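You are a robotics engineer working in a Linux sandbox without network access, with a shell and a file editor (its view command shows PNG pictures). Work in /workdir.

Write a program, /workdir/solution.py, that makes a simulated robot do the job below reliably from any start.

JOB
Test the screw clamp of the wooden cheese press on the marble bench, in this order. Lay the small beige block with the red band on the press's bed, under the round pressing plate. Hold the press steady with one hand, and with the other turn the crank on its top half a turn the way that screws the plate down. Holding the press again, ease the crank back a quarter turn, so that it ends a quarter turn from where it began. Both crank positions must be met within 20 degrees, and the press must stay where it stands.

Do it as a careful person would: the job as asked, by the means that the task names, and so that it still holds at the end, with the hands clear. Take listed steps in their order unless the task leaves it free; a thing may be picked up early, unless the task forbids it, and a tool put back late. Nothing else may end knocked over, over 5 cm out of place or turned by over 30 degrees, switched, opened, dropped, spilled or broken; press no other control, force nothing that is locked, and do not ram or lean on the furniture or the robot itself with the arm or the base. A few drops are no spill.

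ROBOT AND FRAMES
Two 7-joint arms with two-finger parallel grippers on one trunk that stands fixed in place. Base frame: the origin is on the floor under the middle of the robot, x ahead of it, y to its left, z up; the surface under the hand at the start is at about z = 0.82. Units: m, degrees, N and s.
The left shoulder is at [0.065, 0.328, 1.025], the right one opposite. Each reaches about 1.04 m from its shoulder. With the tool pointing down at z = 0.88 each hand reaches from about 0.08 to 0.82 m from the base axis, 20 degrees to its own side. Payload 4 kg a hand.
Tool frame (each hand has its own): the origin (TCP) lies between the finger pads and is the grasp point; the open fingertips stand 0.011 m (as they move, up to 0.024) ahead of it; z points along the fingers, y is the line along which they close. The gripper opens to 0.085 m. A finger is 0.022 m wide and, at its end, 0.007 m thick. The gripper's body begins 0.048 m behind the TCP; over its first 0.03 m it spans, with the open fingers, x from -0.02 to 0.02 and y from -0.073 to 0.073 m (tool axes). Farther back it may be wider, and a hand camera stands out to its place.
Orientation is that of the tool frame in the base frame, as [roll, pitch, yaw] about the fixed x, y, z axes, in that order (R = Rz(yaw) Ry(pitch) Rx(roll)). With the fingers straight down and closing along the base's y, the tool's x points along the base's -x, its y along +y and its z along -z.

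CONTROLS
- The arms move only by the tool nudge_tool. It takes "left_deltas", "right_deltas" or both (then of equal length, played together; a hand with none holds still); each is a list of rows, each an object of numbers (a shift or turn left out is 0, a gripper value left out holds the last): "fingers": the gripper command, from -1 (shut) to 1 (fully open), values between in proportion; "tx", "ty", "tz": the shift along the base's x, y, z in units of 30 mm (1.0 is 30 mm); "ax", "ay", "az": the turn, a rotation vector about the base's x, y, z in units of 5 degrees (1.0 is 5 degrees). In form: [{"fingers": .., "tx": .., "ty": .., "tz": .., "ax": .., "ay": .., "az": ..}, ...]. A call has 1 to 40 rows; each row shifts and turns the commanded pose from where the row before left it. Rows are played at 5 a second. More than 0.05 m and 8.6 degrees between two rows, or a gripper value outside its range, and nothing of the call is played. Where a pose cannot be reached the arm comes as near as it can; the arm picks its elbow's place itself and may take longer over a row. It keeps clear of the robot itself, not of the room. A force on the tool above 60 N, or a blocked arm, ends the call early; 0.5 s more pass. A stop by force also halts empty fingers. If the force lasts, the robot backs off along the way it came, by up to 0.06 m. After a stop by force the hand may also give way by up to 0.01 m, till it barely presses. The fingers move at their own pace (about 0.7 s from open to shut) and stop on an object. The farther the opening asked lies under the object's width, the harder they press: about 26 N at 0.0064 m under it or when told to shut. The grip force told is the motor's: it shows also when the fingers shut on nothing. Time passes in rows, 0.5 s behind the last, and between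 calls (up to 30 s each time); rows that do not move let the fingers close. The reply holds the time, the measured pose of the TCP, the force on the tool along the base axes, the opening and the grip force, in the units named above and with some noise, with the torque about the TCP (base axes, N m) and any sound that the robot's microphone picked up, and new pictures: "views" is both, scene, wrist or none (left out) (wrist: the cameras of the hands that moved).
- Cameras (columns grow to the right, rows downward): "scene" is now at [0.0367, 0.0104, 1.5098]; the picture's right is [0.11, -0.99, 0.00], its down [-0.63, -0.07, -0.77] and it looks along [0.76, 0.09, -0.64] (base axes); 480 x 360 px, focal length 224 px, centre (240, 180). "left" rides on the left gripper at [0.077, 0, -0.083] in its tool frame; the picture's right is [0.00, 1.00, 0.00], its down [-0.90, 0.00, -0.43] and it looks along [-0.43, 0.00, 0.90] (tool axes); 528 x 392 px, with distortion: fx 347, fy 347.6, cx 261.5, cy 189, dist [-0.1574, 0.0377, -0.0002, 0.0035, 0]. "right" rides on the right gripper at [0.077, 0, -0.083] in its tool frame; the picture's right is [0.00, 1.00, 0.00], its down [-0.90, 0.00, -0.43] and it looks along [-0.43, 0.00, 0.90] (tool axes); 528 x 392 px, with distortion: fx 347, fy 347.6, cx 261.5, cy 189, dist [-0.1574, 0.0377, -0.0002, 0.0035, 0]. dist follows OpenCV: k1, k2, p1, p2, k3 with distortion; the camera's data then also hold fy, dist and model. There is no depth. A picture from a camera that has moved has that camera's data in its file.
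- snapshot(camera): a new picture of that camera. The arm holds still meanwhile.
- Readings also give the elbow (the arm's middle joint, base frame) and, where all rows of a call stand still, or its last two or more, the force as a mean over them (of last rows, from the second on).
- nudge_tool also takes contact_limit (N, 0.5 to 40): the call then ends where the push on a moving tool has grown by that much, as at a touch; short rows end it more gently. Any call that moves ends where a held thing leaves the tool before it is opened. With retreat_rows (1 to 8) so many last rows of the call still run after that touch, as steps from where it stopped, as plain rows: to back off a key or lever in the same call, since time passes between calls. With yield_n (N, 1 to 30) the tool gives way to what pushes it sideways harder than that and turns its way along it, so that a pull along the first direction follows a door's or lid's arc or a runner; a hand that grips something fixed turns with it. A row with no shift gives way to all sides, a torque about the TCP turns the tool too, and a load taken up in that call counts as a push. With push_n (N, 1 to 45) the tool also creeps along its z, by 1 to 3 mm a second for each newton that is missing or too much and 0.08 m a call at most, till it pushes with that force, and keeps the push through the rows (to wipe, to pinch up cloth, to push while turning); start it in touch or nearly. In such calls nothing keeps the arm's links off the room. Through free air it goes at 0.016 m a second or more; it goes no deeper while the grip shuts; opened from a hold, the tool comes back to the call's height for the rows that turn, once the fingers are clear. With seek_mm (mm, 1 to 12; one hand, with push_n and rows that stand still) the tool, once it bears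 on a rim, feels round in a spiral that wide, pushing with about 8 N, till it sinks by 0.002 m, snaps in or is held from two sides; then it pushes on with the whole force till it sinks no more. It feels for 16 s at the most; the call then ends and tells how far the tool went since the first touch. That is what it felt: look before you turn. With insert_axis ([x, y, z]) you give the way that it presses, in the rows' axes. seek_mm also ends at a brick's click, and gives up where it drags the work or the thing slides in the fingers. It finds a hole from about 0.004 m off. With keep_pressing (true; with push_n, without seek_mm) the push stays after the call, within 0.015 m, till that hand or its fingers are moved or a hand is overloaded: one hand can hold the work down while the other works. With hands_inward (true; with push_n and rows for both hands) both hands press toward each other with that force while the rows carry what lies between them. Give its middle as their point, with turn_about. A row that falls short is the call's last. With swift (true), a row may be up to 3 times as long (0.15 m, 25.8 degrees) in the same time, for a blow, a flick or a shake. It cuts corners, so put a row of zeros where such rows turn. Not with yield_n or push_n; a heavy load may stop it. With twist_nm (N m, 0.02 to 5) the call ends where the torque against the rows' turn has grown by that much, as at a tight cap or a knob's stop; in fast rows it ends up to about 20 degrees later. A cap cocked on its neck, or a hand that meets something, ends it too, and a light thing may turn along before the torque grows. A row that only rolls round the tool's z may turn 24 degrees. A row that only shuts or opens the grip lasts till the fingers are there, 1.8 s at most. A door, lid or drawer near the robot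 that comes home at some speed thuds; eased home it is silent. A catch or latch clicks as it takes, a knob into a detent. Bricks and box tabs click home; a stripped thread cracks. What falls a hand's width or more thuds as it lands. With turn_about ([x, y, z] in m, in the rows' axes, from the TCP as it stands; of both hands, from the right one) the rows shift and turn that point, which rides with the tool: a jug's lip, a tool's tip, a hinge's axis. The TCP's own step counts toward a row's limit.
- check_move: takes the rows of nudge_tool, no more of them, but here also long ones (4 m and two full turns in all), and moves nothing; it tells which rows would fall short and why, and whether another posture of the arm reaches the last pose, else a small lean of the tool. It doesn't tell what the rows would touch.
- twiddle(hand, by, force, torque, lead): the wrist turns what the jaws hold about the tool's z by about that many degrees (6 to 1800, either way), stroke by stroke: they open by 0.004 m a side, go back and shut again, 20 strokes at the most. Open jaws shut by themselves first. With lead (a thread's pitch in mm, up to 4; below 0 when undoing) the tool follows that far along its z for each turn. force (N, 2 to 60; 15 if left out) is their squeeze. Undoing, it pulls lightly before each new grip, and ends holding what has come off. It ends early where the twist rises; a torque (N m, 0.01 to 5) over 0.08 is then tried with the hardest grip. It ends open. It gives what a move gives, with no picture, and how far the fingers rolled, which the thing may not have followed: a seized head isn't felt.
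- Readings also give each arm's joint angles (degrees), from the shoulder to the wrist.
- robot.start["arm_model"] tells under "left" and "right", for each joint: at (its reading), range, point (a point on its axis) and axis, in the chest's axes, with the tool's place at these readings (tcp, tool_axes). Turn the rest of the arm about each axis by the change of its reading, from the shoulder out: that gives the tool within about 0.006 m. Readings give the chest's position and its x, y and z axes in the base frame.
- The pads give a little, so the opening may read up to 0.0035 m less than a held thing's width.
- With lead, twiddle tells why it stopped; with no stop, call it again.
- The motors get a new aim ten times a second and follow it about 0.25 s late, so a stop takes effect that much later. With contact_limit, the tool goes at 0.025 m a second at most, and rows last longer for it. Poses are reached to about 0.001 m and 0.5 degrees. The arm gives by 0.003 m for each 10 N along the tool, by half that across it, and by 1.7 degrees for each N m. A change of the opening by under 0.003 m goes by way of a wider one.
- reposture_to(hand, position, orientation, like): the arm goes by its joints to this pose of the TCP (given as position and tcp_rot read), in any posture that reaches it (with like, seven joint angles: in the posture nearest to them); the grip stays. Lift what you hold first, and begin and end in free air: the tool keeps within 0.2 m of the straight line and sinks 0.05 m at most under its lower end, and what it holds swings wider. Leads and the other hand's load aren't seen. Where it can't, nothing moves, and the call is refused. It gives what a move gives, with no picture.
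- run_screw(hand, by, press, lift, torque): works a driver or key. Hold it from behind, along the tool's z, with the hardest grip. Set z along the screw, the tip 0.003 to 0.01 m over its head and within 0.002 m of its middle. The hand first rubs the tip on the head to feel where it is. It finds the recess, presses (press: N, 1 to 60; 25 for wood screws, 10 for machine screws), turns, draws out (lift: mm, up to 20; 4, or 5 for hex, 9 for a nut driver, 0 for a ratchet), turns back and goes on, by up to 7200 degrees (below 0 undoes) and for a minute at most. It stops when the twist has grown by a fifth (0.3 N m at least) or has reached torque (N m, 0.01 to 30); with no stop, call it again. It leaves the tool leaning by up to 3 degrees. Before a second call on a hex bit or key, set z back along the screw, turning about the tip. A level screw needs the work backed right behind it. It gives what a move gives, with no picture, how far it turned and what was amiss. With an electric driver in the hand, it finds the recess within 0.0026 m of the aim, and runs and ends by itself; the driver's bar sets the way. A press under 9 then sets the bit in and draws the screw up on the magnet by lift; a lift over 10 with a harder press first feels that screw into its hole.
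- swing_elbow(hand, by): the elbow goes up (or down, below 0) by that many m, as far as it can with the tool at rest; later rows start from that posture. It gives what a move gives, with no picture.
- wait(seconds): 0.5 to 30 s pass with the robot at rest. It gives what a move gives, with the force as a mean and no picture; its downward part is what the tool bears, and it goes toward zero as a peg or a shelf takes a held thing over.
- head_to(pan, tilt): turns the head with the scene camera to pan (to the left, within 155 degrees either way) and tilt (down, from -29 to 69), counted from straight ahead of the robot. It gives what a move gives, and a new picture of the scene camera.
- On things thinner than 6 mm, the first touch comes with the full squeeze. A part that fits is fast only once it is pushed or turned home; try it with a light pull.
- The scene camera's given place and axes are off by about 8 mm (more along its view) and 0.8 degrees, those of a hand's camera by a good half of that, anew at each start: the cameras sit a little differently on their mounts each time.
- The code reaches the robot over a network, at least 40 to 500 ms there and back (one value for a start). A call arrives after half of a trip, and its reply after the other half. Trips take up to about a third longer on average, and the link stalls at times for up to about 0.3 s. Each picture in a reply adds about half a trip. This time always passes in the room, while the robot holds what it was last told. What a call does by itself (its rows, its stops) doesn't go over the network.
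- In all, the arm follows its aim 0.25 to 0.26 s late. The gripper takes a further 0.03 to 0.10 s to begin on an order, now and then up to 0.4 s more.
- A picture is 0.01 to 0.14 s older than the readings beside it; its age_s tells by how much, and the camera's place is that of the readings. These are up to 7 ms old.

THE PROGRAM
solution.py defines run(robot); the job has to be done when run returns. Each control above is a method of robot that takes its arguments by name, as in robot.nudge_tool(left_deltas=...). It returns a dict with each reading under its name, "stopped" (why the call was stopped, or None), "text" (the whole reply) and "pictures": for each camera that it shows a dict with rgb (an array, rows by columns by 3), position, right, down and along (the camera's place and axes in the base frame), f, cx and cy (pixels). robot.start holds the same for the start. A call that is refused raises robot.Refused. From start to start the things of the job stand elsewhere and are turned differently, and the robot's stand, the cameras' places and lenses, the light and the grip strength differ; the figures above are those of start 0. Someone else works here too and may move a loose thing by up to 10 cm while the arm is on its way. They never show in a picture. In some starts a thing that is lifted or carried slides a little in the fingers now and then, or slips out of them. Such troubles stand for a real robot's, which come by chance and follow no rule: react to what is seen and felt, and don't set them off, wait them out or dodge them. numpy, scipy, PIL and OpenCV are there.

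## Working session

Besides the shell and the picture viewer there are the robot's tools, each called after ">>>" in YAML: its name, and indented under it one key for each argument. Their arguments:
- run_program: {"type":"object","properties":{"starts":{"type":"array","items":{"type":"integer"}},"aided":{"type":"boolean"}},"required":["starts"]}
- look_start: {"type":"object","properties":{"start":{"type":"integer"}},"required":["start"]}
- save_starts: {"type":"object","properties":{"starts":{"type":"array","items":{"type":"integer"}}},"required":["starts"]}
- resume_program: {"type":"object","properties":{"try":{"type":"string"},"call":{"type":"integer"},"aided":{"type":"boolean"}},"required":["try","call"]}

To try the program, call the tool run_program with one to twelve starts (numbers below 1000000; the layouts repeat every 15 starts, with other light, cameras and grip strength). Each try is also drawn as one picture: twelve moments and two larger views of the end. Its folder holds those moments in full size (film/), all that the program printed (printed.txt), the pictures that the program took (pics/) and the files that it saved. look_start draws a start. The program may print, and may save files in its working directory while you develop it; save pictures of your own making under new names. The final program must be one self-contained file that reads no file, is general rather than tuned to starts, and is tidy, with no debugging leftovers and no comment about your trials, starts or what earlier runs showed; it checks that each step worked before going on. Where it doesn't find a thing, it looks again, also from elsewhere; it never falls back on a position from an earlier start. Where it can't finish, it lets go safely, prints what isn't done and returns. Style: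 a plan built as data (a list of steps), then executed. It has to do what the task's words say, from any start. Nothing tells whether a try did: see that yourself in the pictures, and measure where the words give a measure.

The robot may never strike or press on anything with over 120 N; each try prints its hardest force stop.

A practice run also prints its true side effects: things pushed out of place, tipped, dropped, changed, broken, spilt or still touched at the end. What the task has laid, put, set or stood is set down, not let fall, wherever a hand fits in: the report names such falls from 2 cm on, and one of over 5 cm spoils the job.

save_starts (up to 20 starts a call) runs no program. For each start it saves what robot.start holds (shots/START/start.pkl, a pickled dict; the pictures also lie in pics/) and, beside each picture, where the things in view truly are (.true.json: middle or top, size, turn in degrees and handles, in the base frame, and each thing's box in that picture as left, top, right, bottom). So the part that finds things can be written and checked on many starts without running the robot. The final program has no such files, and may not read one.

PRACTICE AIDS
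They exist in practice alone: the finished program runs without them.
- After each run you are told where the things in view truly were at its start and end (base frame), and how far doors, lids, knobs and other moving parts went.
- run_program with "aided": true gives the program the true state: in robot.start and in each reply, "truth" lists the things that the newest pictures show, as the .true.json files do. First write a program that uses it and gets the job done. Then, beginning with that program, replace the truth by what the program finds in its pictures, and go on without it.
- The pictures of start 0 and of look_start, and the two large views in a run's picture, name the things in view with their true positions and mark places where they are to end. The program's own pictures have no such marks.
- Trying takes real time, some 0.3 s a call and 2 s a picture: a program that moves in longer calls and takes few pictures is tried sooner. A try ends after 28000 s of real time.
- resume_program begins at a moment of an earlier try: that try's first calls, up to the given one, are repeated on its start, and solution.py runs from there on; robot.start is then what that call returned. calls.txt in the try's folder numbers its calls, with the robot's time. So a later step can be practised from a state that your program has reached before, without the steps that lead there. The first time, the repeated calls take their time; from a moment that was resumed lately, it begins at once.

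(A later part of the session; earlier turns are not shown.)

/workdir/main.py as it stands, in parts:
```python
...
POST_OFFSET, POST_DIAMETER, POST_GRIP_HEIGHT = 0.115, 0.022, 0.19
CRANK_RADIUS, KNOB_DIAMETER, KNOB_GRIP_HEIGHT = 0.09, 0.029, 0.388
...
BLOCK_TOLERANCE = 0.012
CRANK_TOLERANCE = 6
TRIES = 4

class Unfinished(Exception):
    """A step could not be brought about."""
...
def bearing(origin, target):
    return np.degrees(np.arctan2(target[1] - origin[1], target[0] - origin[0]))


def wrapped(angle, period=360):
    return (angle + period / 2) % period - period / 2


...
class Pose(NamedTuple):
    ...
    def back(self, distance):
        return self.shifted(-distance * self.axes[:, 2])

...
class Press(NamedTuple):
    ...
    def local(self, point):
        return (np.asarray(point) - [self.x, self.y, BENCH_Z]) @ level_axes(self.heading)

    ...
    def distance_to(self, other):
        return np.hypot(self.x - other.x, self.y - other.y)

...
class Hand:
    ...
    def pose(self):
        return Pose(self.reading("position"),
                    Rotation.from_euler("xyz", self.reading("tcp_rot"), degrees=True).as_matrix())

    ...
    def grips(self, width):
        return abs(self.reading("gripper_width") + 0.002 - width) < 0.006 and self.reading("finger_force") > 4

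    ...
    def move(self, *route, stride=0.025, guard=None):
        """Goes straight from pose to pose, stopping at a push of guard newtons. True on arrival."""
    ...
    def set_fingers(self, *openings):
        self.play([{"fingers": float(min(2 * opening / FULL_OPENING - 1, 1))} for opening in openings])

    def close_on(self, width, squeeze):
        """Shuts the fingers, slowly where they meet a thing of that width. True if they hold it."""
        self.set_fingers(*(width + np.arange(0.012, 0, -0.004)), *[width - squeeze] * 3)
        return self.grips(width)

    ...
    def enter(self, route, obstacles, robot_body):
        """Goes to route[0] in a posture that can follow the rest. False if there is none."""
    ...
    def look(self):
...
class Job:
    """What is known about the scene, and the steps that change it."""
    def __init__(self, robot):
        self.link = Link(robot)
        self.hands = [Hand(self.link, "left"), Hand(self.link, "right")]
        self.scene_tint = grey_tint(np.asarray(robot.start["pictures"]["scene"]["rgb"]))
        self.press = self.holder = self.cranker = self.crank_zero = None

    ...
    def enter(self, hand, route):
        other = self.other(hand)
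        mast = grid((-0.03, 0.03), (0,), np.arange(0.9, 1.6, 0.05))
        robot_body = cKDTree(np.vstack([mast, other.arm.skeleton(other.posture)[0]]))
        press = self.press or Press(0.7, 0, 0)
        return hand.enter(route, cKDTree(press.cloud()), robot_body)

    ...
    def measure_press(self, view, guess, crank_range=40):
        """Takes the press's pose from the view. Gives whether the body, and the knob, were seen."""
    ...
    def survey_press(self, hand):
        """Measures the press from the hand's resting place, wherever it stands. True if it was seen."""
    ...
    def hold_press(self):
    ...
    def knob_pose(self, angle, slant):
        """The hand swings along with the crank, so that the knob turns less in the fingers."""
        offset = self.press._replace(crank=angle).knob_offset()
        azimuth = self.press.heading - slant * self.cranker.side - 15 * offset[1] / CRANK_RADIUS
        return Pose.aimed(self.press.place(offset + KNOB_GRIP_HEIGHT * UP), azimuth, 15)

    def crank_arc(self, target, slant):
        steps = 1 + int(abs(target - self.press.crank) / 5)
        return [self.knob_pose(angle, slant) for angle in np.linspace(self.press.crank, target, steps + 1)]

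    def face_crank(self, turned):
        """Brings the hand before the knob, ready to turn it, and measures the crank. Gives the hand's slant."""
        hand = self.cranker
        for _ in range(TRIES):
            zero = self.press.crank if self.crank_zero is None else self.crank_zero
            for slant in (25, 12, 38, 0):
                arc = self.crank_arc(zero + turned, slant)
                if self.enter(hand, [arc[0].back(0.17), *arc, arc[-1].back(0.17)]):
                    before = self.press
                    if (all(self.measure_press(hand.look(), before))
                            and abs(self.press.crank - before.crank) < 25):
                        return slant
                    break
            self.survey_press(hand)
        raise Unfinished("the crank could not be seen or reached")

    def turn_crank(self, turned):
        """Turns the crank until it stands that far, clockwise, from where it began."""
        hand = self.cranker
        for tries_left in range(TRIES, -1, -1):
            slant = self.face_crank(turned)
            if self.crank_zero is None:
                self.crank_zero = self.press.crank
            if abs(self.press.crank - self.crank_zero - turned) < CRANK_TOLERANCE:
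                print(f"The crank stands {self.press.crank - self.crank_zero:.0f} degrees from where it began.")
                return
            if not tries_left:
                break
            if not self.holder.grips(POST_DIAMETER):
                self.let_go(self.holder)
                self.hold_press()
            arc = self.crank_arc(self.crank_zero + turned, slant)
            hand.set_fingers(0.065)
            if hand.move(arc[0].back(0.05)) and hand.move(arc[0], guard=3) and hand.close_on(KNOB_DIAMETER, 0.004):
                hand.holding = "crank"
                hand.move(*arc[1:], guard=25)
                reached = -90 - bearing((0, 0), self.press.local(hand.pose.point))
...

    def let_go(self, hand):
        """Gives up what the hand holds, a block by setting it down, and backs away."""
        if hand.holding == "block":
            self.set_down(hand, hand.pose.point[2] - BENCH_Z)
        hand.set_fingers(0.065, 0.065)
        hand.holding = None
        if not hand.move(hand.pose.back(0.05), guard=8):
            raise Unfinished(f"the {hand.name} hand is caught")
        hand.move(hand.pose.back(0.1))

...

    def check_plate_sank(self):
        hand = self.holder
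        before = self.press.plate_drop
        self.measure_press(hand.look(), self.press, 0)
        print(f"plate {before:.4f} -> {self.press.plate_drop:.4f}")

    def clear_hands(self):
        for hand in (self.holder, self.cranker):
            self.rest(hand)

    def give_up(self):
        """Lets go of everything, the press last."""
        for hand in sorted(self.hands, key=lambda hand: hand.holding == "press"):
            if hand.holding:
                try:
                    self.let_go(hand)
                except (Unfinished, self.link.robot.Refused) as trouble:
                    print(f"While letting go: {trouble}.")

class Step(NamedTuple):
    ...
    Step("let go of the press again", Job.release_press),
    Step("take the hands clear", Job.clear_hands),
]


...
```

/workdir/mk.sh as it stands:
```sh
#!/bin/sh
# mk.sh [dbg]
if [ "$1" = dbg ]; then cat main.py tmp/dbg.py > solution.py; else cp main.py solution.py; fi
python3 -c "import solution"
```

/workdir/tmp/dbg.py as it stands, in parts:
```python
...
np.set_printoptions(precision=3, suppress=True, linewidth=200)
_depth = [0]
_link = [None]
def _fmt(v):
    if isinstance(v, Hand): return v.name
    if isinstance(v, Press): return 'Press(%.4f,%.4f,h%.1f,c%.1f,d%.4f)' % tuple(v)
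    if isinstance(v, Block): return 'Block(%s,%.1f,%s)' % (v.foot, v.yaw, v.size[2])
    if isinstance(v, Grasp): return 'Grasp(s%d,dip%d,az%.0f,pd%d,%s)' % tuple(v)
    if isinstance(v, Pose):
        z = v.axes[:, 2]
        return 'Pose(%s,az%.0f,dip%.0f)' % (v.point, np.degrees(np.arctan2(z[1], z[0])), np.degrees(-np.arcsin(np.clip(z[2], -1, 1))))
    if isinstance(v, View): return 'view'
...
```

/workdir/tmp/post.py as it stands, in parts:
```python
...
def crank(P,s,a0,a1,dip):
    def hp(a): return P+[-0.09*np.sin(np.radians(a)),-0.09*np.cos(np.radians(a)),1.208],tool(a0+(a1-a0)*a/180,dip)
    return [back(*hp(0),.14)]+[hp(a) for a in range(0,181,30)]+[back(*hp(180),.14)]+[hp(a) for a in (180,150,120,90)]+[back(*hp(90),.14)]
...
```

>>> run_program:
  starts: [0]
  aided: true

```text
start 0: the program ran to its end; ended at 225 s after 104 calls; force stops 0; side effects: none; picture: runs/007_start0/film.png
truly, at the start (base frame, m): guava paste block middle [0.44, 0.095, 0.83], turned -31.0 degrees; cheese press bed top [0.67, 0.15, 0.935], turned -90.0 degrees; cheese press middle [0.652, 0.15, 0.985], turned -90.0 degrees; cheese press screw middle [0.67, 0.092, 1.185], turned to 0.0 degrees (shut 0.0, open 360.0); hooped curd middle [0.45, 0.4, 0.848], turned 90.0 degrees; butter churn crank middle [0.63, -0.465, 1.03], turned to -0.0 degrees (shut 0.0, open 360.0); cream jug middle [0.479, -0.168, 0.883], turned 150.0 degrees; butter churn middle [0.637, -0.4, 0.95], turned -90.0 degrees; hooped curd middle [0.45, 0.52, 0.848], turned 90.0 degrees; cheese press spindle middle [0.67, 0.15, 1.086], slid to 0.0 (shut 0.0, open 0.048); churn dasher middle [0.63, -0.4, 0.889], turned to -0.0 degrees (shut 0.0, open 360.0); sprung follower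 of the cheese press middle [0.67, 0.15, 1.028], slid to -0.0 (shut 0.0, open 0.02); whey cup middle [0.535, 0.134, 0.858], turned -90.0 degrees
truly, at the end (base frame, m): guava paste block middle [0.672, 0.151, 0.945], turned -71.0 degrees; cheese press bed top [0.669, 0.152, 0.935], turned -91.0 degrees; cheese press middle [0.652, 0.153, 0.985], turned -91.0 degrees; cheese press screw middle [0.611, 0.154, 1.185], turned to 90.6 degrees (shut 0.0, open 360.0); butter churn crank middle [0.63, -0.465, 1.03], turned to -0.0 degrees (shut 0.0, open 360.0); cheese press spindle middle [0.669, 0.152, 1.083], slid to 0.003 (shut 0.0, open 0.048); butter churn middle [0.637, -0.4, 0.95], turned -90.0 degrees; hooped curd middle [0.45, 0.4, 0.848], turned 90.0 degrees; sprung follower of the cheese press middle [0.669, 0.152, 1.025], slid to -0.0 (shut 0.0, open 0.02); churn dasher middle [0.63, -0.4, 0.889], turned to -0.0 degrees (shut 0.0, open 360.0); cream jug middle [0.479, -0.168, 0.883], turned 150.0 degrees; first meat safe door middle [0.609, -0.225, 1.549], turned to 0.0 degrees (shut 0.0, open 100.0); hooped curd middle [0.45, 0.52, 0.848], turned 90.0 degrees; second meat safe door middle [0.609, -0.575, 1.549], turned to 0.0 degrees (shut 0.0, open 100.0); whey cup middle [0.535, 0.134, 0.858], turned -90.0 degrees
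truly, parts that move: cheese press screw turns from 0 (shut) to 360 (open) degrees: 0 at the start, 0 to 174.4 on the way, 90.6 at the end; butter churn crank turns from 0 (shut) to 360 (open) degrees: -0 at the start, -0 to -0 on the way, -0 at the end; cheese press spindle slides from 0 (shut) to 48 (open) mm: 0 at the start, 0 to 5.8 on the way, 3 at the end; churn dasher turns from 0 (shut) to 360 (open) degrees: -0 at the start, -0 to -0 on the way, -0 at the end; sprung follower of the cheese press slides from 0 (shut) to 20 (open) mm: -0 at the start, -0 to -0 on the way, -0 at the end; first meat safe door turns from 0 (shut) to 100 (open) degrees: 0 at the start, 0 to 0 on the way, 0 at the end; second meat safe door turns from 0 (shut) to 100 (open) degrees: 0 at the start, 0 to 0 on the way, 0 at the end; mould drawer slides from 0 (shut) to 331 (open) mm: 0 at the start, 0 to 0 on the way, 0 at the end
72, 0.151, 0.945] -71
#93 nudge_tool left n=6 t=196 p=[0.662 0.242 1.207] F=[3.7 1.2 1.2] w=0.0280/10 q=[-15  16   2 101  90 -55 -67] TRUE block [0.672, 0.151, 0.945] -71
#94 nudge_tool left n=18 t=202 p=[0.577 0.156 1.207] F=[2.4 4.9 0.7] w=0.0280/10 q=[ -3  -2 -12 123  49 -22 -43] TRUE block [0.672, 0.151, 0.945] -71
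> let_go left
  #95 nudge_tool left n=2 t=204 p=[0.577 0.156 1.207] F=[-0.7  0.2 -0.8] w=0.0657/0 q=[ -3  -2 -12 123  49 -22 -43] TRUE block [0.672, 0.151, 0.945] -71
  #96 nudge_tool left n=4 t=206 p=[0.532 0.173 1.221] F=[ 0.9  0.  -0.1] w=0.0657/0 q=[ -1 -10  -6 126  66 -23 -59] TRUE block [0.672, 0.151, 0.945] -71
  #97 nudge_tool left n=5 t=208 p=[0.446 0.216 1.247] F=[0.8 0.3 0. ] w=0.0657/0 q=[ -2 -26   4 130  98 -31 -87] TRUE block [0.672, 0.151, 0.945] -71
< let_go  => None (0.0s) 
> face_crank 90
  > enter left [Pose([0.431 0.231 1.252],az-27,dip15),Pose([0.577 0.156 1.208],az-27,dip15),Pose([0.577 0.153 1.208],az-27,dip15)..4]
    #98 nudge_tool left n=2 t=209 p=[0.431 0.231 1.252] F=[-0.6 -0.4  0.5] w=0.0657/0 q=[ -3 -29   8 130 103 -35 -91] TRUE block [0.672, 0.151, 0.945] -71
  < enter  => True (0.5s) 
  #99 snapshot {'camera': 'left'} TRUE block [0.672, 0.151, 0.945] -71
  < measure_press view Press(0.6670,0.1504,h-1.5,c92.0,d0.0024) => [True,True] (0.5s) Press(0.6681,0.1495,h-1.5,c90.8,d0.0024)
< face_crank  => 25 (1.1s) 
The crank stands 91 degrees from where it began.
Done: ease the crank back a quarter turn.
> let_go right
  #100 nudge_tool right n=2 t=212 p=[0.665 0.035 1.011] F=[-0.2 -0.6  0.7] w=0.0652/0 q=[ 19  39 -20 113 -12 -47  19] TRUE block [0.672, 0.151, 0.945] -71
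  #101 nudge_tool right n=4 t=214 p=[0.623 0.011 1.024] F=[-0.6  0.1  0.3] w=0.0652/0 q=[ 18  34 -21 121 -12 -50  17] TRUE block [0.672, 0.151, 0.945] -71
  #102 nudge_tool right n=6 t=216 p=[ 0.538 -0.035  1.049] F=[-0.5  0.  -0.1] w=0.0652/0 q=[ 16  22 -23 137 -13 -55  14] TRUE block [0.672, 0.151, 0.945] -71
< let_go  => None (0.0s) 
Done: let go of the press again.
> enter right [Pose([ 0.42 -0.36  1.22],az55,dip15)]
  #103 reposture_to right n=0 t=223 p=[ 0.42 -0.36  1.22] F=[-0.7 -0.9  0. ] w=0.0652/0 q=[ 69 -58  66 111 -12  50  67] TRUE block [0.672, 0.151, 0.945] -71
< enter  => True (0.4s) 
> enter left [Pose([0.42 0.36 1.22],az-40,dip15)]
  #104 nudge_tool left n=7 t=225 p=[0.419 0.36  1.22 ] F=[ 0.9 -0.7  0.9] w=0.0657/0 q=[  4  -8  58 121 112 -84 -64] TRUE block [0.672, 0.151, 0.945] -71
< enter  => True (0.3s) 
Done: take the hands clear.
```

View /workdir/runs/007_start0/film.png

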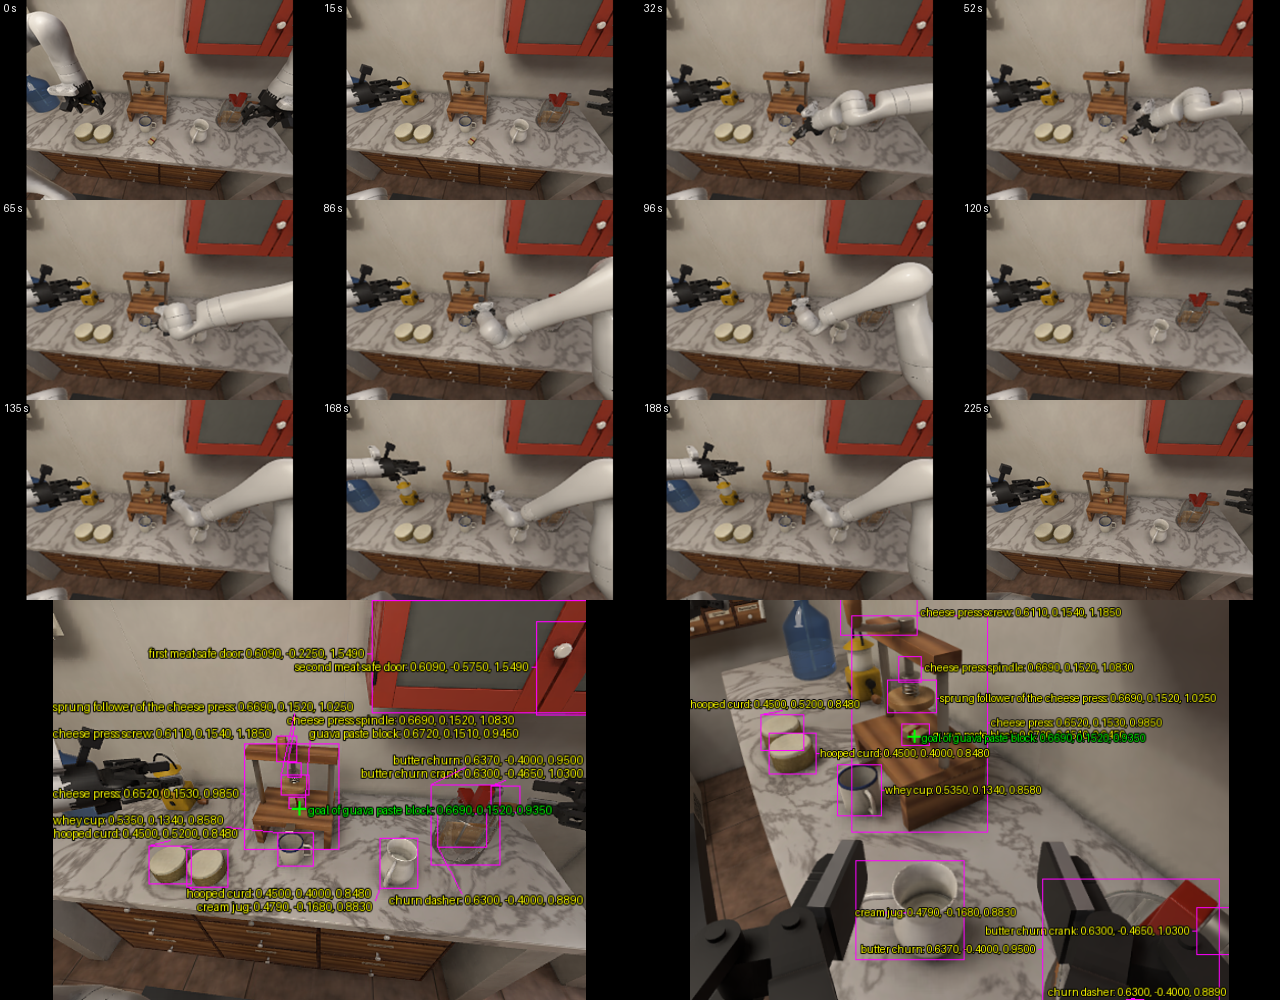

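```bash
cd /workdir; sed 's/ TRUE block/ T/' runs/007_start0/printed.txt | cut -c1-190 | head -175
```

```text
< spot_press view => Press(0.6738,0.1607,h1.2,c-0.5,d0.0005) (0.3s) 
> enter left [Pose([0.42 0.36 1.22],az-38,dip15)]
  #1 nudge_tool left n=26 t=7 p=[0.421 0.361 1.218] F=[0.5 1.1 0.5] w=0.0853/0 q=[ 49 -45  61 123 -34  37  79] T [0.44, 0.095, 0.83] -31
< enter  => True (0.5s) 
> enter right [Pose([ 0.42 -0.36  1.22],az55,dip15)]
  #2 nudge_tool right n=24 t=12 p=[ 0.42  -0.36   1.218] F=[-0.5 -0.7  0.5] w=0.0850/0 q=[ 60 -37  82 112 -41  64  97] T [0.44, 0.095, 0.83] -31
< enter  => True (0.3s) 
> survey_press right
  #3 snapshot {'camera': 'right'} T [0.44, 0.095, 0.83] -31
  < mount_error_from_fingers view Pose([ 0.42  -0.36   1.218],az55,dip15) 0.085 => [ 0.003  0.    -0.006] (0.4s) 
  < measure_press view Press(0.6738,0.1607,h1.2,c-0.5,d0.0005) 180 => [True,True] (0.7s) Press(0.6725,0.1502,h-0.2,c-0.4,d-0.0004)
< survey_press  => True (1.2s) 
> survey_press left
  #4 snapshot {'camera': 'left'} T [0.44, 0.095, 0.83] -31
  < mount_error_from_fingers view Pose([0.421 0.361 1.219],az-38,dip15) 0.085 => [-0.001 -0.003  0.002] (0.2s) 
  < measure_press view Press(0.6725,0.1502,h-0.2,c-0.4,d-0.0004) 180 => [True,True] (0.6s) Press(0.6680,0.1464,h-0.5,c0.3,d-0.0002)
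< survey_press  => True (0.9s) 
Done: find the press.
> locate_block None None
  #5 snapshot {'camera': 'scene'} T [0.44, 0.095, 0.83] -31
  < spot_blocks view Press(0.6680,0.1464,h-0.5,c0.3,d-0.0002) => [[0.451 0.104 0.82 ],[ 0.734 -0.429  0.82 ]] (0.0s) 
  > enter right [Pose([0.44  0.076 1.018],az48,dip55),Pose([0.402 0.109 1.018],az48,dip55),Pose([0.448 0.122 1.018],az48,dip55)..4]
    #6 nudge_tool right n=21 t=20 p=[0.44  0.076 1.019] F=[ 0.3 -0.2  0. ] w=0.0850/0 q=[ 66  15  25 106 -22  26  22] T [0.44, 0.095, 0.83] -31
  < enter  => True (0.7s) 
  #7 snapshot {'camera': 'right'} T [0.44, 0.095, 0.83] -31
  < find_block view Press(0.6680,0.1464,h-0.5,c0.3,d-0.0002) => Block([0.44  0.094 0.82 ],148.8,0.02) (0.1s) 
  #8 nudge_tool right n=4 t=22 p=[0.403 0.109 1.018] F=[ 0.2  0.1 -0.8] w=0.0850/0 q=[ 76  16  29 106 -15  25  10] T [0.44, 0.095, 0.83] -31
  #9 snapshot {'camera': 'right'} T [0.44, 0.095, 0.83] -31
  #10 nudge_tool right n=3 t=23 p=[0.448 0.122 1.018] F=[1.  0.4 0.5] w=0.0850/0 q=[ 70  21  28  99 -21  28  16] T [0.44, 0.095, 0.83] -31
  #11 snapshot {'camera': 'right'} T [0.44, 0.095, 0.83] -31
  < find_block view Press(0.6680,0.1464,h-0.5,c0.3,d-0.0002) => Block([0.44  0.094 0.82 ],148.9,0.02) (0.1s) 
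  < standing_things [view,view,view] Block([0.44  0.094 0.82 ],148.9,0.02) => arr(2982, 3) (0.6s) 
< locate_block  => [right,Block([0.44  0.094 0.82 ],148.9,0.02),arr(2982, 3)] (1.6s) 
> approach_block right Block([0.44  0.094 0.82 ],148.9,0.02) arr(2982, 3)
  < grasps right Block([0.44  0.094 0.82 ],148.9,0.02) arr(2982, 3) => [Grasp(s3,dip52,az19,pd52,[0.609 0.085 0.935]),Grasp(s3,dip62,az19,pd62,[0.609 0.085 0.935]),Grasp(s3,dip42,az19,pd42,[
  > enter right [Pose([0.408 0.04  1.009],az59,dip52),Pose([0.408 0.04  0.919],az59,dip52),Pose([0.436 0.088 0.848],az59,dip52)..9]
    #12 reposture_to right n=0 t=32 p=[0.407 0.04  1.009] F=[-0.6  0.2  0.7] w=0.0850/0 q=[ -18   36  -86  115 -114  -35  136] T [0.44, 0.095, 0.83] -31
  < enter  => True (1.0s) 
  #13 nudge_tool right n=1 t=32 p=[0.407 0.04  1.009] F=[-0.2 -0.6  0.3] w=0.0764/0 q=[ -18   36  -86  115 -114  -35  136] T [0.44, 0.095, 0.83] -31
  #14 nudge_tool right n=5 t=34 p=[0.408 0.041 0.919] F=[ 0.  -0.7  0.7] w=0.0764/0 q=[ -6  38 -67 123 -84 -24 109] T [0.44, 0.095, 0.83] -31
< approach_block  => Grasp(s3,dip52,az19,pd52,[0.609 0.085 0.935]) (1.0s) 
> take_block right Block([0.44  0.094 0.82 ],148.9,0.02) Grasp(s3,dip52,az19,pd52,[0.609 0.085 0.935])
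  #15 snapshot {'camera': 'right'} T [0.44, 0.095, 0.83] -31
  < find_block view Press(0.6680,0.1464,h-0.5,c0.3,d-0.0002) [[0.05,0.032,0.02]] => Block([0.44  0.094 0.82 ],148.6,0.02) (0.0s) 
  #16 nudge_tool right n=4 t=37 p=[0.426 0.069 0.875] F=[ 0.5 -0.2 -0.5] w=0.0764/0 q=[  1  47 -62 121 -70 -30  98] T [0.458, 0.026, 0.83] -30
  #17 snapshot {'camera': 'right'} T [0.458, 0.026, 0.83] -30
  < find_block view Press(0.6680,0.1464,h-0.5,c0.3,d-0.0002) [[0.05,0.032,0.02]] => None (0.1s) 
< take_block  => Block([0.44  0.094 0.82 ],148.6,0.02) (0.1s) 
#18 nudge_tool right n=4 t=40 p=[0.407 0.038 0.921] F=[-0.1 -0.1  1. ] w=0.0764/0 q=[ -6  37 -66 124 -83 -24 107] T [0.458, 0.026, 0.83] -30
#19 nudge_tool right n=5 t=42 p=[0.407 0.037 1.002] F=[-0.1 -1.  -0.3] w=0.0764/0 q=[ -17   33  -82  117 -114  -32  136] T [0.458, 0.026, 0.83] -30
> locate_block [0.44  0.094 0.82 ] right
  > enter right [Pose([0.429 0.066 1.018],az48,dip55),Pose([0.391 0.099 1.018],az48,dip55),Pose([0.437 0.112 1.018],az48,dip55)..4]
    #20 nudge_tool right n=3 t=44 p=[0.429 0.067 1.017] F=[0.5 0.1 0.4] w=0.0764/0 q=[  -5   32  -75  107 -118  -42  129] T [0.458, 0.026, 0.83] -30
  < enter  => True (0.6s) 
  #21 snapshot {'camera': 'right'} T [0.458, 0.026, 0.83] -30
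  < find_block view Press(0.6680,0.1464,h-0.5,c0.3,d-0.0002) => Block([0.458 0.024 0.82 ],149.5,0.02) (0.1s) 
  > enter right [Pose([ 0.442 -0.005  1.018],az42,dip55),Pose([0.409 0.033 1.018],az42,dip55),Pose([0.455 0.041 1.018],az42,dip55)..4]
    #22 nudge_tool right n=4 t=46 p=[ 0.441 -0.004  1.018] F=[ 0.3 -0.6 -0.2] w=0.0764/0 q=[ -19   28  -81  113 -120  -38  128] T [0.458, 0.026, 0.83] -30
  < enter  => True (0.8s) 
  #23 snapshot {'camera': 'right'} T [0.458, 0.026, 0.83] -30
  < find_block view Press(0.6680,0.1464,h-0.5,c0.3,d-0.0002) => Block([0.458 0.024 0.82 ],149.8,0.02) (0.1s) 
  #24 nudge_tool right n=3 t=47 p=[0.408 0.033 1.018] F=[ 0.3 -0.6  0.4] w=0.0764/0 q=[  -8   26  -77  113 -119  -40  121] T [0.458, 0.026, 0.83] -30
  #25 snapshot {'camera': 'right'} T [0.458, 0.026, 0.83] -30
  #26 nudge_tool right n=3 t=49 p=[0.457 0.04  1.016] F=[-0.2  0.4  0. ] w=0.0764/0 q=[  -7   32  -74  106 -117  -42  126] T [0.458, 0.026, 0.83] -30
  #27 snapshot {'camera': 'right'} T [0.458, 0.026, 0.83] -30
  < find_block view Press(0.6680,0.1464,h-0.5,c0.3,d-0.0002) => Block([0.458 0.024 0.82 ],150.1,0.02) (0.1s) 
  < standing_things [view,view,view] Block([0.458 0.024 0.82 ],150.1,0.02) => arr(1946, 3) (0.5s) 
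< locate_block  => [right,Block([0.458 0.024 0.82 ],150.1,0.02),arr(1946, 3)] (2.2s) 
> approach_block right Block([0.458 0.024 0.82 ],150.1,0.02) arr(1946, 3)
  < grasps right Block([0.458 0.024 0.82 ],150.1,0.02) arr(1946, 3) => [Grasp(s3,dip52,az19,pd52,[0.609 0.085 0.935]),Grasp(s3,dip62,az19,pd62,[0.609 0.085 0.935]),Grasp(s3,dip42,az19,pd42,[
  > enter right [Pose([ 0.427 -0.03   1.009],az60,dip52),Pose([ 0.427 -0.03   0.919],az60,dip52),Pose([0.454 0.018 0.848],az60,dip52)..9]
    #28 nudge_tool right n=5 t=52 p=[ 0.426 -0.029  1.01 ] F=[ 0.  -0.4 -0.6] w=0.0764/0 q=[ -34   39  -93  118 -119  -35  151] T [0.458, 0.026, 0.83] -30
  < enter  => True (0.8s) 
  #29 nudge_tool right n=1 t=52 p=[ 0.426 -0.029  1.01 ] F=[-0.3  1.1 -0.6] w=0.0764/0 q=[ -34   39  -93  118 -119  -35  151] T [0.458, 0.026, 0.83] -30
  #30 nudge_tool right n=5 t=54 p=[ 0.426 -0.03   0.918] F=[-0.4  0.  -0.2] w=0.0764/0 q=[-20  34 -64 127 -90 -12 124] T [0.458, 0.026, 0.83] -30
< approach_block  => Grasp(s3,dip52,az19,pd52,[0.609 0.085 0.935]) (0.8s) 
> take_block right Block([0.458 0.024 0.82 ],150.1,0.02) Grasp(s3,dip52,az19,pd52,[0.609 0.085 0.935])
  #31 snapshot {'camera': 'right'} T [0.458, 0.026, 0.83] -30
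  < find_block view Press(0.6680,0.1464,h-0.5,c0.3,d-0.0002) [[0.05,0.032,0.02]] => Block([0.459 0.025 0.82 ],149.2,0.02) (0.0s) 
  #32 nudge_tool right n=4 t=57 p=[ 0.445 -0.     0.876] F=[ 0.3  0.1 -0.2] w=0.0764/0 q=[-12  45 -63 125 -69 -22 105] T [0.458, 0.026, 0.83] -30
  #33 snapshot {'camera': 'right'} T [0.458, 0.026, 0.83] -30
  < find_block view Press(0.6680,0.1464,h-0.5,c0.3,d-0.0002) [[0.05,0.032,0.02]] => Block([0.459 0.025 0.82 ],148.8,0.02) (0.0s) 
  #34 nudge_tool right n=3 t=60 p=[0.455 0.018 0.847] F=[-0.4  0.1  0.4] w=0.0764/0 q=[ -9  52 -63 123 -62 -28 101] T [0.458, 0.026, 0.83] -30
  #35 nudge_tool right n=6 t=62 p=[0.455 0.018 0.848] F=[-0.3 -0.2  1.3] w=0.0480/23 q=[ -9  52 -63 123 -62 -28 101] T [0.459, 0.025, 0.83] -31
< take_block  => Block([0.459 0.025 0.82 ],148.8,0.02) (0.1s) 
> carry_block right Block([0.459 0.025 0.82 ],148.8,0.02) Grasp(s3,dip52,az19,pd52,[0.609 0.085 0.935])
  #36 nudge_tool right n=14 t=65 p=[0.447 0.039 0.987] F=[ 1.2 -0.2 -1.2] w=0.0480/23 q=[  17   26  -53  110 -107  -47   87] T [0.455, 0.042, 0.969] -70
  #37 nudge_tool right n=8 t=72 p=[0.604 0.083 0.988] F=[ 0.  -0.1 -0.8] w=0.0480/23 q=[  16   42  -50   84 -108  -50  109] T [0.611, 0.085, 0.97] -70
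  #38 nudge_tool right n=22 t=76 p=[0.604 0.082 0.963] F=[-0.5  0.6  0.1] w=0.0480/23 q=[  17   43  -48   87 -105  -47  105] STOPPED stopped in row 16 (right hand): the force on the tool cha
  #39 nudge_tool right n=1 t=77 p=[0.604 0.082 0.963] F=[ 0.3  1.1 -0.5] w=0.0700/0 q=[  17   43  -48   87 -105  -47  105] T [0.612, 0.085, 0.945] -70
< carry_block  => [0.609 0.085 0.935] (0.0s) 
#40 nudge_tool right n=4 t=80 p=[0.569 0.07  1.011] F=[1.4 0.  0.4] w=0.0700/0 q=[  15   37  -52   89 -110  -50  107] T [0.612, 0.085, 0.945] -70
> locate_block [0.609 0.085 0.935] right
  > enter right [Pose([0.496 0.045 1.009],az19,dip22)]
    #41 nudge_tool right n=6 t=83 p=[0.495 0.044 1.008] F=[0.6 0.5 0.3] w=0.0700/0 q=[ 26  34 -46 126 -55 -69  39] T [0.612, 0.085, 0.945] -70
  < enter  => True (0.7s) 
  #42 snapshot {'camera': 'right'} T [0.612, 0.085, 0.945] -70
  < measure_press view Press(0.6680,0.1464,h-0.5,c0.3,d-0.0002) 0 => [True,False] (0.3s) Press(0.6708,0.1481,h-0.4,c0.3,d-0.0002)
  < find_block view Press(0.6708,0.1481,h-0.4,c0.3,d-0.0002) => Block([0.611 0.083 0.935],107.3,0.02) (0.1s) 
< locate_block  => [right,Block([0.611 0.083 0.935],107.3,0.02),[]] (1.1s) 
> approach_block right Block([0.611 0.083 0.935],107.3,0.02) []
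  < grasps right Block([0.611 0.083 0.935],107.3,0.02) [] => [Grasp(s3,dip30,az20,pd30,[0.671 0.148 0.935]),Grasp(s3,dip30,az32,pd30,[0.671 0.148 0.935])] (0.0s) 
  > enter right [Pose([0.529 0.058 1.004],az17,dip30),Pose([0.529 0.058 1.004],az17,dip30),Pose([0.604 0.081 0.959],az17,dip30)..8]
    #43 nudge_tool right n=3 t=86 p=[0.53  0.059 1.004] F=[0.1 0.4 0.1] w=0.0700/0 q=[ 23  34 -45 115 -68 -57  54] T [0.612, 0.085, 0.945] -70
  < enter  => True (0.6s) 
  #44 nudge_tool right n=1 t=87 p=[0.53  0.059 1.003] F=[-0.2 -0.1 -0.1] w=0.0760/0 q=[ 24  34 -45 115 -67 -57  53] T [0.612, 0.085, 0.945] -70
  #45 nudge_tool right n=2 t=88 p=[0.53  0.057 1.004] F=[ 0.8 -0.1 -0.4] w=0.0760/0 q=[ 23  34 -45 115 -67 -57  53] T [0.612, 0.085, 0.945] -70
< approach_block  => Grasp(s3,dip30,az20,pd30,[0.671 0.148 0.935]) (0.7s) 
> take_block right Block([0.611 0.083 0.935],107.3,0.02) Grasp(s3,dip30,az20,pd30,[0.671 0.148 0.935])
  #46 snapshot {'camera': 'right'} T [0.612, 0.085, 0.945] -70
  < find_block view Press(0.6708,0.1481,h-0.4,c0.3,d-0.0002) [[0.05,0.032,0.02]] => Block([0.611 0.083 0.935],111.0,0.02) (0.0s) 
  #47 nudge_tool right n=4 t=91 p=[0.576 0.069 0.976] F=[-0.5  0.8 -0.7] w=0.0760/0 q=[ 19  39 -44 112 -57 -51  54] T [0.612, 0.085, 0.945] -70
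  #48 snapshot {'camera': 'right'} T [0.612, 0.085, 0.945] -70
  < find_block view Press(0.6708,0.1481,h-0.4,c0.3,d-0.0002) [[0.05,0.032,0.02]] => Block([0.611 0.084 0.935],108.1,0.02) (0.1s) 
  #49 nudge_tool right n=3 t=93 p=[0.604 0.081 0.958] F=[ 0.8  0.3 -0.3] w=0.0760/0 q=[ 21  44 -42 106 -58 -53  55] T [0.612, 0.085, 0.945] -70
  #50 nudge_tool right n=6 t=95 p=[0.604 0.081 0.959] F=[-0.4 -0.4  0.5] w=0.0480/23 q=[ 21  44 -42 106 -58 -53  55] T [0.612, 0.084, 0.945] -71
< take_block  => Block([0.611 0.084 0.935],108.1,0.02) (0.2s) 
> carry_block right Block([0.611 0.084 0.935],108.1,0.02) Grasp(s3,dip30,az20,pd30,[0.671 0.148 0.935])
  #51 nudge_tool right n=2 t=96 p=[0.605 0.082 0.966] F=[ 0.1  1.  -0.4] w=0.0480/23 q=[ 21  44 -42 106 -59 -53  56] T [0.613, 0.084, 0.952] -71
  #52 nudge_tool right n=5 t=100 p=[0.665 0.145 0.966] F=[ 1.8  0.  -1.5] w=0.0480/24 q=[ 26  50 -40  87 -65 -48  69] T [0.673, 0.148, 0.953] -70
  #53 nudge_tool right n=13 t=103 p=[0.665 0.146 0.959] F=[ 0.  -0.4 -0.1] w=0.0480/23 q=[ 26  51 -39  88 -64 -48  68] STOPPED stopped in row 8 (right hand): the force on the tool changed by
  #54 nudge_tool right n=1 t=104 p=[0.665 0.146 0.959] F=[0.  0.6 0.2] w=0.0703/0 q=[ 26  51 -39  88 -64 -48  68] T [0.673, 0.149, 0.945] -70
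< carry_block  => [0.671 0.148 0.935] (0.0s) 
#55 nudge_tool right n=4 t=107 p=[0.616 0.129 0.99 ] F=[ 0.6 -0.6 -0.8] w=0.0703/0 q=[ 26  44 -40  96 -67 -50  65] T [0.673, 0.149, 0.945] -70
> locate_block [0.671 0.148 0.935] right
  > enter right [Pose([0.557 0.108 1.009],az20,dip22)]
    #56 nudge_tool right n=4 t=109 p=[0.557 0.108 1.008] F=[-0.7 -0.6  0. ] w=0.0703/0 q=[ 28  40 -41 111 -55 -62  48] T [0.673, 0.149, 0.945] -70
  < enter  => True (0.5s) 
  #57 snapshot {'camera': 'right'} T [0.673, 0.149, 0.945] -70
  < measure_press view Press(0.6708,0.1481,h-0.4,c0.3,d-0.0002) 0 => [True,False] (0.6s) Press(0.6706,0.1492,h-0.4,c0.3,d-0.0001)
  < find_block view Press(0.6706,0.1492,h-0.4,c0.3,d-0.0001) => Block([0.672 0.147 0.935],112.8,0.02) (0.1s) 
< locate_block  => [right,Block([0.672 0.147 0.935],112.8,0.02),[]] (1.3s) 
The block lies 2 mm from the middle of the bed.
Done: lay the block under the plate.
> enter right [Pose([ 0.42 -0.36  1.22],az55,dip15)]
< enter  => False (0.4s) 
#58 nudge_tool right n=4 t=113 p=[0.522 0.095 1.042] F=[-0.4 -0.3  0.2] w=0.0703/0 q=[ 28  34 -44 114 -61 -63  50] T [0.673, 0.149, 0.945] -70
> enter right [Pose([ 0.42 -0.36  1.22],az55,dip15)]
  #59 reposture_to right n=0 t=120 p=[ 0.42 -0.36  1.22] F=[ 1.   0.7 -0.1] w=0.0703/0 q=[ 64 -48  74 112 -28  55  83] T [0.673, 0.149, 0.945] -70
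< enter  => True (0.5s) 
Done: draw the hands back.
> enter right [Pose([ 0.524 -0.048  1.055],az30,dip15),Pose([0.667 0.033 1.011],az30,dip15)]
  #60 reposture_to right n=0 t=127 p=[ 0.525 -0.048  1.054] F=[ 0.5 -0.2 -0.4] w=0.0703/0 q=[ 14  20 -24 140 -11 -54  12] T [0.673, 0.149, 0.945] -70
< enter  => True (0.5s) 
#61 snapshot {'camera': 'right'} T [0.673, 0.149, 0.945] -70
< measure_press view Press(0.6706,0.1492,h-0.4,c0.3,d-0.0001) 0 => [True,False] (0.2s) Press(0.6716,0.1496,h-0.3,c0.3,d-0.0003)
#62 nudge_tool right n=1 t=128 p=[ 0.525 -0.048  1.054] F=[ 0.4 -0.5  0.8] w=0.0653/0 q=[ 14  20 -24 140 -11 -54  12] T [0.673, 0.149, 0.945] -70
#63 nudge_tool right n=6 t=130 p=[0.626 0.009 1.025] F=[0.6 0.  0.1] w=0.0653/0 q=[ 16  33 -21 121  -9 -49  16] T [0.673, 0.149, 0.945] -70
#64 nudge_tool right n=4 t=133 p=[0.668 0.033 1.01 ] F=[-0.4 -0.7  0.3] w=0.0653/0 q=[ 18  39 -20 113  -9 -46  17] T [0.673, 0.149, 0.945] -70
#65 nudge_tool right n=6 t=135 p=[0.668 0.032 1.01 ] F=[ 1.5 -3.2  0.4] w=0.0196/25 q=[ 17  39 -20 113  -9 -46  17] T [0.673, 0.149, 0.945] -70
Done: hold the press.
> face_crank 180
  > enter left [Pose([0.509 0.089 1.252],az-10,dip15),Pose([0.671 0.06  1.208],az-10,dip15),Pose([0.663 0.06  1.208],az-10,dip15)..40]
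    #66 nudge_tool left n=13 t=139 p=[0.509 0.09  1.252] F=[ 0.5 -0.6 -0.1] w=0.0853/0 q=[ 20  -7 -26 117 -90 -32  76] T [0.673, 0.149, 0.945] -70
  < enter  => True (1.0s) 
  #67 snapshot {'camera': 'left'} T [0.673, 0.149, 0.945] -70
  < measure_press view Press(0.6716,0.1496,h-0.3,c0.3,d-0.0003) => [True,True] (0.6s) Press(0.6701,0.1483,h-0.9,c0.1,d-0.0008)
< face_crank  => 25 (1.7s) 
#68 nudge_tool left n=1 t=141 p=[0.509 0.09  1.251] F=[-1.4  0.6 -0.1] w=0.0651/0 q=[ 20  -7 -26 117 -90 -34  75] T [0.673, 0.149, 0.945] -70
#69 nudge_tool left n=6 t=143 p=[0.622 0.067 1.221] F=[-0.4 -0.9 -0.2] w=0.0651/0 q=[ 17   9 -23 108 -70 -31  63] T [0.673, 0.149, 0.945] -70
#70 nudge_tool left n=3 t=146 p=[0.669 0.058 1.208] F=[0.6 1.  0. ] w=0.0651/0 q=[ 17  16 -22 103 -67 -31  62] T [0.673, 0.149, 0.945] -70
#71 nudge_tool left n=6 t=148 p=[0.668 0.06  1.208] F=[-1.6  1.8  0.1] w=0.0278/10 q=[ 17  16 -22 103 -66 -31  62] T [0.673, 0.149, 0.945] -70
#72 nudge_tool left n=38 t=160 p=[0.669 0.237 1.206] F=[-5.5  2.5 -3.4] w=0.0277/12 q=[-14  16   2 100  90 -54 -68] T [0.673, 0.151, 0.945] -71
> let_go left
  #73 nudge_tool left n=2 t=162 p=[0.667 0.237 1.206] F=[-0.2 -0.5 -0.4] w=0.0653/0 q=[-14  16   2 101  89 -54 -68] T [0.672, 0.151, 0.945] -71
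  #74 nudge_tool left n=4 t=165 p=[0.636 0.268 1.222] F=[-0.1 -0.3  0. ] w=0.0653/0 q=[-18  12   4 102  93 -60 -70] T [0.672, 0.151, 0.945] -71
  #75 nudge_tool left n=5 t=166 p=[0.563 0.332 1.248] F=[ 0.9  0.6 -0.1] w=0.0653/0 q=[-27   6   9 105  99 -74 -72] T [0.672, 0.151, 0.945] -71
< let_go  => None (0.0s) 
> face_crank 180
  > enter left [Pose([0.545 0.346 1.252],az-41,dip15),Pose([0.669 0.238 1.208],az-41,dip15),Pose([0.672 0.238 1.208],az-41,dip15)..4]
    #76 nudge_tool left n=2 t=168 p=[0.545 0.346 1.252] F=[ 0.4 -0.5  0. ] w=0.0653/0 q=[-30   5  11 106 100 -77 -72] T [0.672, 0.151, 0.945] -71
  < enter  => True (0.8s) 
  #77 snapshot {'camera': 'left'} T [0.672, 0.151, 0.945] -71
  < measure_press view Press(0.6701,0.1483,h-0.9,c178.6,d-0.0008) => [True,True] (0.6s) Press(0.6669,0.1507,h-1.6,c174.5,d0.0020)
< face_crank  => 25 (1.4s) 
```

```bash
cd /workdir; sed 's/ TRUE block.*//' runs/007_start0/printed.txt | cut -c1-190 | sed -n 176,215p; cat runs/007_start0/calls.txt | sed -n '1,3p;36,40p' | cut -c1-250
```

```text
The crank stands 174 degrees from where it began.
Done: turn the crank half a turn down.
> let_go right
  #78 nudge_tool right n=2 t=170 p=[0.668 0.033 1.01 ] F=[ 0.2 -0.8 -0.6] w=0.0657/0 q=[ 18  39 -20 112  -9 -46  18]
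  #79 nudge_tool right n=3 t=173 p=[0.626 0.009 1.024] F=[-0.9  0.5  0.5] w=0.0657/0 q=[ 17  33 -21 121  -9 -49  16]
  #80 nudge_tool right n=5 t=175 p=[ 0.542 -0.039  1.051] F=[ 0.6 -0.3 -0.2] w=0.0657/0 q=[ 14  22 -23 137 -10 -53  12]
< let_go  => None (0.0s) 
Done: let go of the press.
#81 snapshot {'camera': 'right'}
< measure_press view Press(0.6669,0.1507,h-1.6,c174.5,d0.0020) 0 => [True,False] (0.4s) Press(0.6707,0.1520,h-1.3,c174.5,d0.0055)
plate 0.0020 -> 0.0055
Done: see that the plate sank.
> enter right [Pose([ 0.522 -0.043  1.055],az29,dip15),Pose([0.666 0.036 1.011],az29,dip15)]
  #82 nudge_tool right n=2 t=177 p=[ 0.522 -0.043  1.054] F=[ 0.2  0.4 -0.2] w=0.0657/0 q=[ 17  20 -23 140 -14 -55  13]
< enter  => True (0.6s) 
#83 snapshot {'camera': 'right'}
< measure_press view Press(0.6707,0.1520,h-1.3,c174.5,d0.0055) 0 => [True,False] (0.2s) Press(0.6705,0.1519,h-1.3,c174.5,d0.0055)
#84 nudge_tool right n=1 t=178 p=[ 0.522 -0.043  1.054] F=[-0.8  0.2 -0.4] w=0.0657/0 q=[ 17  20 -23 140 -14 -55  13]
#85 nudge_tool right n=6 t=180 p=[0.623 0.013 1.023] F=[0.3 0.  0.1] w=0.0657/0 q=[ 19  33 -20 121 -12 -50  16]
#86 nudge_tool right n=3 t=182 p=[0.665 0.035 1.01 ] F=[-0.1 -0.4  0.1] w=0.0657/0 q=[ 19  39 -20 113 -12 -47  19]
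#87 nudge_tool right n=6 t=185 p=[0.665 0.034 1.01 ] F=[ 0.6 -2.2 -0.5] w=0.0196/23 q=[ 19  39 -20 113 -12 -47  19]
Done: hold the press again.
> face_crank 90
  > enter left [Pose([0.54  0.35  1.252],az-41,dip15),Pose([0.664 0.242 1.208],az-41,dip15),Pose([0.656 0.241 1.208],az-41,dip15)..20]
    #88 nudge_tool left n=2 t=186 p=[0.541 0.349 1.252] F=[0.5 0.2 0.3] w=0.0653/0 q=[-30   5  11 106 101 -78 -72]
  < enter  => True (0.5s) 
  #89 snapshot {'camera': 'left'}
  < measure_press view Press(0.6705,0.1519,h-1.3,c174.5,d0.0055) => [True,True] (0.8s) Press(0.6670,0.1504,h-1.5,c174.6,d0.0024)
< face_crank  => 25 (1.3s) 
#90 nudge_tool left n=1 t=188 p=[0.541 0.349 1.252] F=[0.2 1.  0.6] w=0.0653/0 q=[-30   5  11 106 101 -78 -72]
#91 nudge_tool left n=6 t=190 p=[0.625 0.272 1.222] F=[0.1 0.7 0.6] w=0.0653/0 q=[-19  12   4 104  93 -61 -69]
#92 nudge_tool left n=3 t=193 p=[0.66  0.24  1.207] F=[-0.3  0.7  0.4] w=0.0653/0 q=[-15  15   2 102  90 -55 -67]
#93 nudge_tool left n=6 t=196 p=[0.662 0.242 1.207] F=[3.7 1.2 1.2] w=0.0280/10 q=[-15  16   2 101  90 -55 -67]
#94 nudge_tool left n=18 t=202 p=[0.577 0.156 1.207] F=[2.4 4.9 0.7] w=0.0280/10 q=[ -3  -2 -12 123  49 -22 -43]
> let_go left
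  #95 nudge_tool left n=2 t=204 p=[0.577 0.156 1.207] F=[-0.7  0.2 -0.8] w=0.0657/0 q=[ -3  -2 -12 123  49 -22 -43]
  #96 nudge_tool left n=4 t=206 p=[0.532 0.173 1.221] F=[ 0.9  0.  -0.1] w=0.0657/0 q=[ -1 -10  -6 126  66 -23 -59]
  #97 nudge_tool left n=5 t=208 p=[0.446 0.216 1.247] F=[0.8 0.3 0. ] w=0.0657/0 q=[ -2 -26   4 130  98 -31 -87]
< let_go  => None (0.0s) 
> face_crank 90
1 6.6 s nudge_tool
2 12.4 s nudge_tool
3 12.4 s snapshot
36 65.2 s nudge_tool
37 72.5 s nudge_tool
38 76.2 s nudge_tool
39 77.4 s nudge_tool
40 80.5 s nudge_tool
```

```bash
cd /workdir; python3 - <<'E'
s=open('main.py').read()
s=s.replace('self.press = self.holder = self.cranker = self.crank_zero = None','self.press = self.press_at_first = self.holder = self.cranker = None')
old=s[s.index('    def crank_arc('):s.index('    def let_go(')]
new='''    def crank_arc(self, target, slant):
        """From the knob to a little past the target, since the knob rolls back along the pads."""
        travel = 1.02 * (target - self.press.crank)
        return [self.knob_pose(self.press.crank + angle, slant)
                for angle in np.linspace(0, travel, 2 + int(abs(travel) / 5))]

    def face_crank(self, turned):
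        """Brings the hand before the knob, ready to turn it, and measures the crank. Gives the hand's slant."""
        hand = self.cranker
        for _ in range(TRIES):
            for slant in (25, 12, 38, 0):
                arc = self.crank_arc((self.press_at_first or self.press).crank + turned, slant)
                if self.enter(hand, [arc[0].back(0.17), *arc, arc[-1].back(0.17)]):
                    before = self.press
                    if (all(self.measure_press(hand.look(), before))
                            and abs(self.press.crank - before.crank) < 25):
                        return slant
                    break
            self.survey_press(hand)
        raise Unfinished("the crank could not be seen or reached")

    def turn_crank(self, turned):
        """Turns the crank until it stands that far, clockwise, from where it began."""
        hand = self.cranker
        for tries_left in range(TRIES, -1, -1):
            slant = self.face_crank(turned)
            self.press_at_first = self.press_at_first or self.press
            target = self.press_at_first.crank + turned
            report = f"the crank stands {self.press.crank - self.press_at_first.crank:.0f} degrees from where it began"
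            if abs(self.press.crank - target) < CRANK_TOLERANCE:
                print(f"Seen: {report}.")
                return
            if not tries_left:
                raise Unfinished(report)
            if not self.holder.grips(POST_DIAMETER):
                self.let_go(self.holder)
                self.hold_press()
            arc = self.crank_arc(target, slant)
            hand.set_fingers(0.065)
            if hand.move(arc[0].back(0.05)) and hand.move(arc[0], guard=3) and hand.close_on(KNOB_DIAMETER, 0.004):
                hand.holding = "crank"
                hand.move(*arc[1:], guard=25)
                reached = -90 - bearing((0, 0), self.press.local(hand.pose.point))
                middle = (self.press.crank + target) / 2
                self.press = self.press._replace(crank=middle + wrapped(reached - middle))
            self.let_go(hand)

'''
s=s.replace(old,new)
old=s[s.index('    def check_plate_sank('):s.index('    def clear_hands(')]
new='''    def check_plate_sank(self):
        """The holding hand, just drawn back, looks at the plate from its side."""
        hand = self.holder
        for _ in range(TRIES):
            seen, _ = self.measure_press(hand.look(), self.press, 0)
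            sunk = self.press.plate_drop - self.press_at_first.plate_drop
            if seen and sunk > 0.002:
                print(f"Seen: the plate has sunk by {1000 * sunk:.0f} mm.")
                return
            hand.move(hand.pose.back(0.02))
        raise Unfinished("the plate was not seen to sink")

    def check_press_stayed(self):
        shift = self.press.distance_to(self.press_at_first)
        if shift > PRESS_TOLERANCE:
            raise Unfinished(f"the press has shifted by {1000 * shift:.0f} mm")

'''
s=s.replace(old,new)
s=s.replace('CRANK_TOLERANCE = 6\n','PRESS_TOLERANCE = 0.015\nCRANK_TOLERANCE = 8\n')
s=s.replace('''    Step("take the hands clear", Job.clear_hands),
''','''    Step("take the hands clear", Job.clear_hands),
    Step("see that the press stayed in its place", Job.check_press_stayed),
''')
open('main.py','w').write(s)
d=open('tmp/dbg.py').read()
d=d.replace("_depth = [0]\n","""_depth = [0]
import builtins as _b
_log = []
def print(*a):
    s = ' '.join(map(str, a))
    if not _log: _log.append(open('log.txt', 'w'))
    _log[0].write(s + '\\n'); _log[0].flush()
    if s.startswith(('Seen', 'Stopped', 'The ', 'While')): _b.print(s)
""").replace(" TRUE block "," T ")
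open('tmp/dbg.py','w').write(d)
E
./mk.sh dbg; rm -f log.txt
```

```text
(no output)
```

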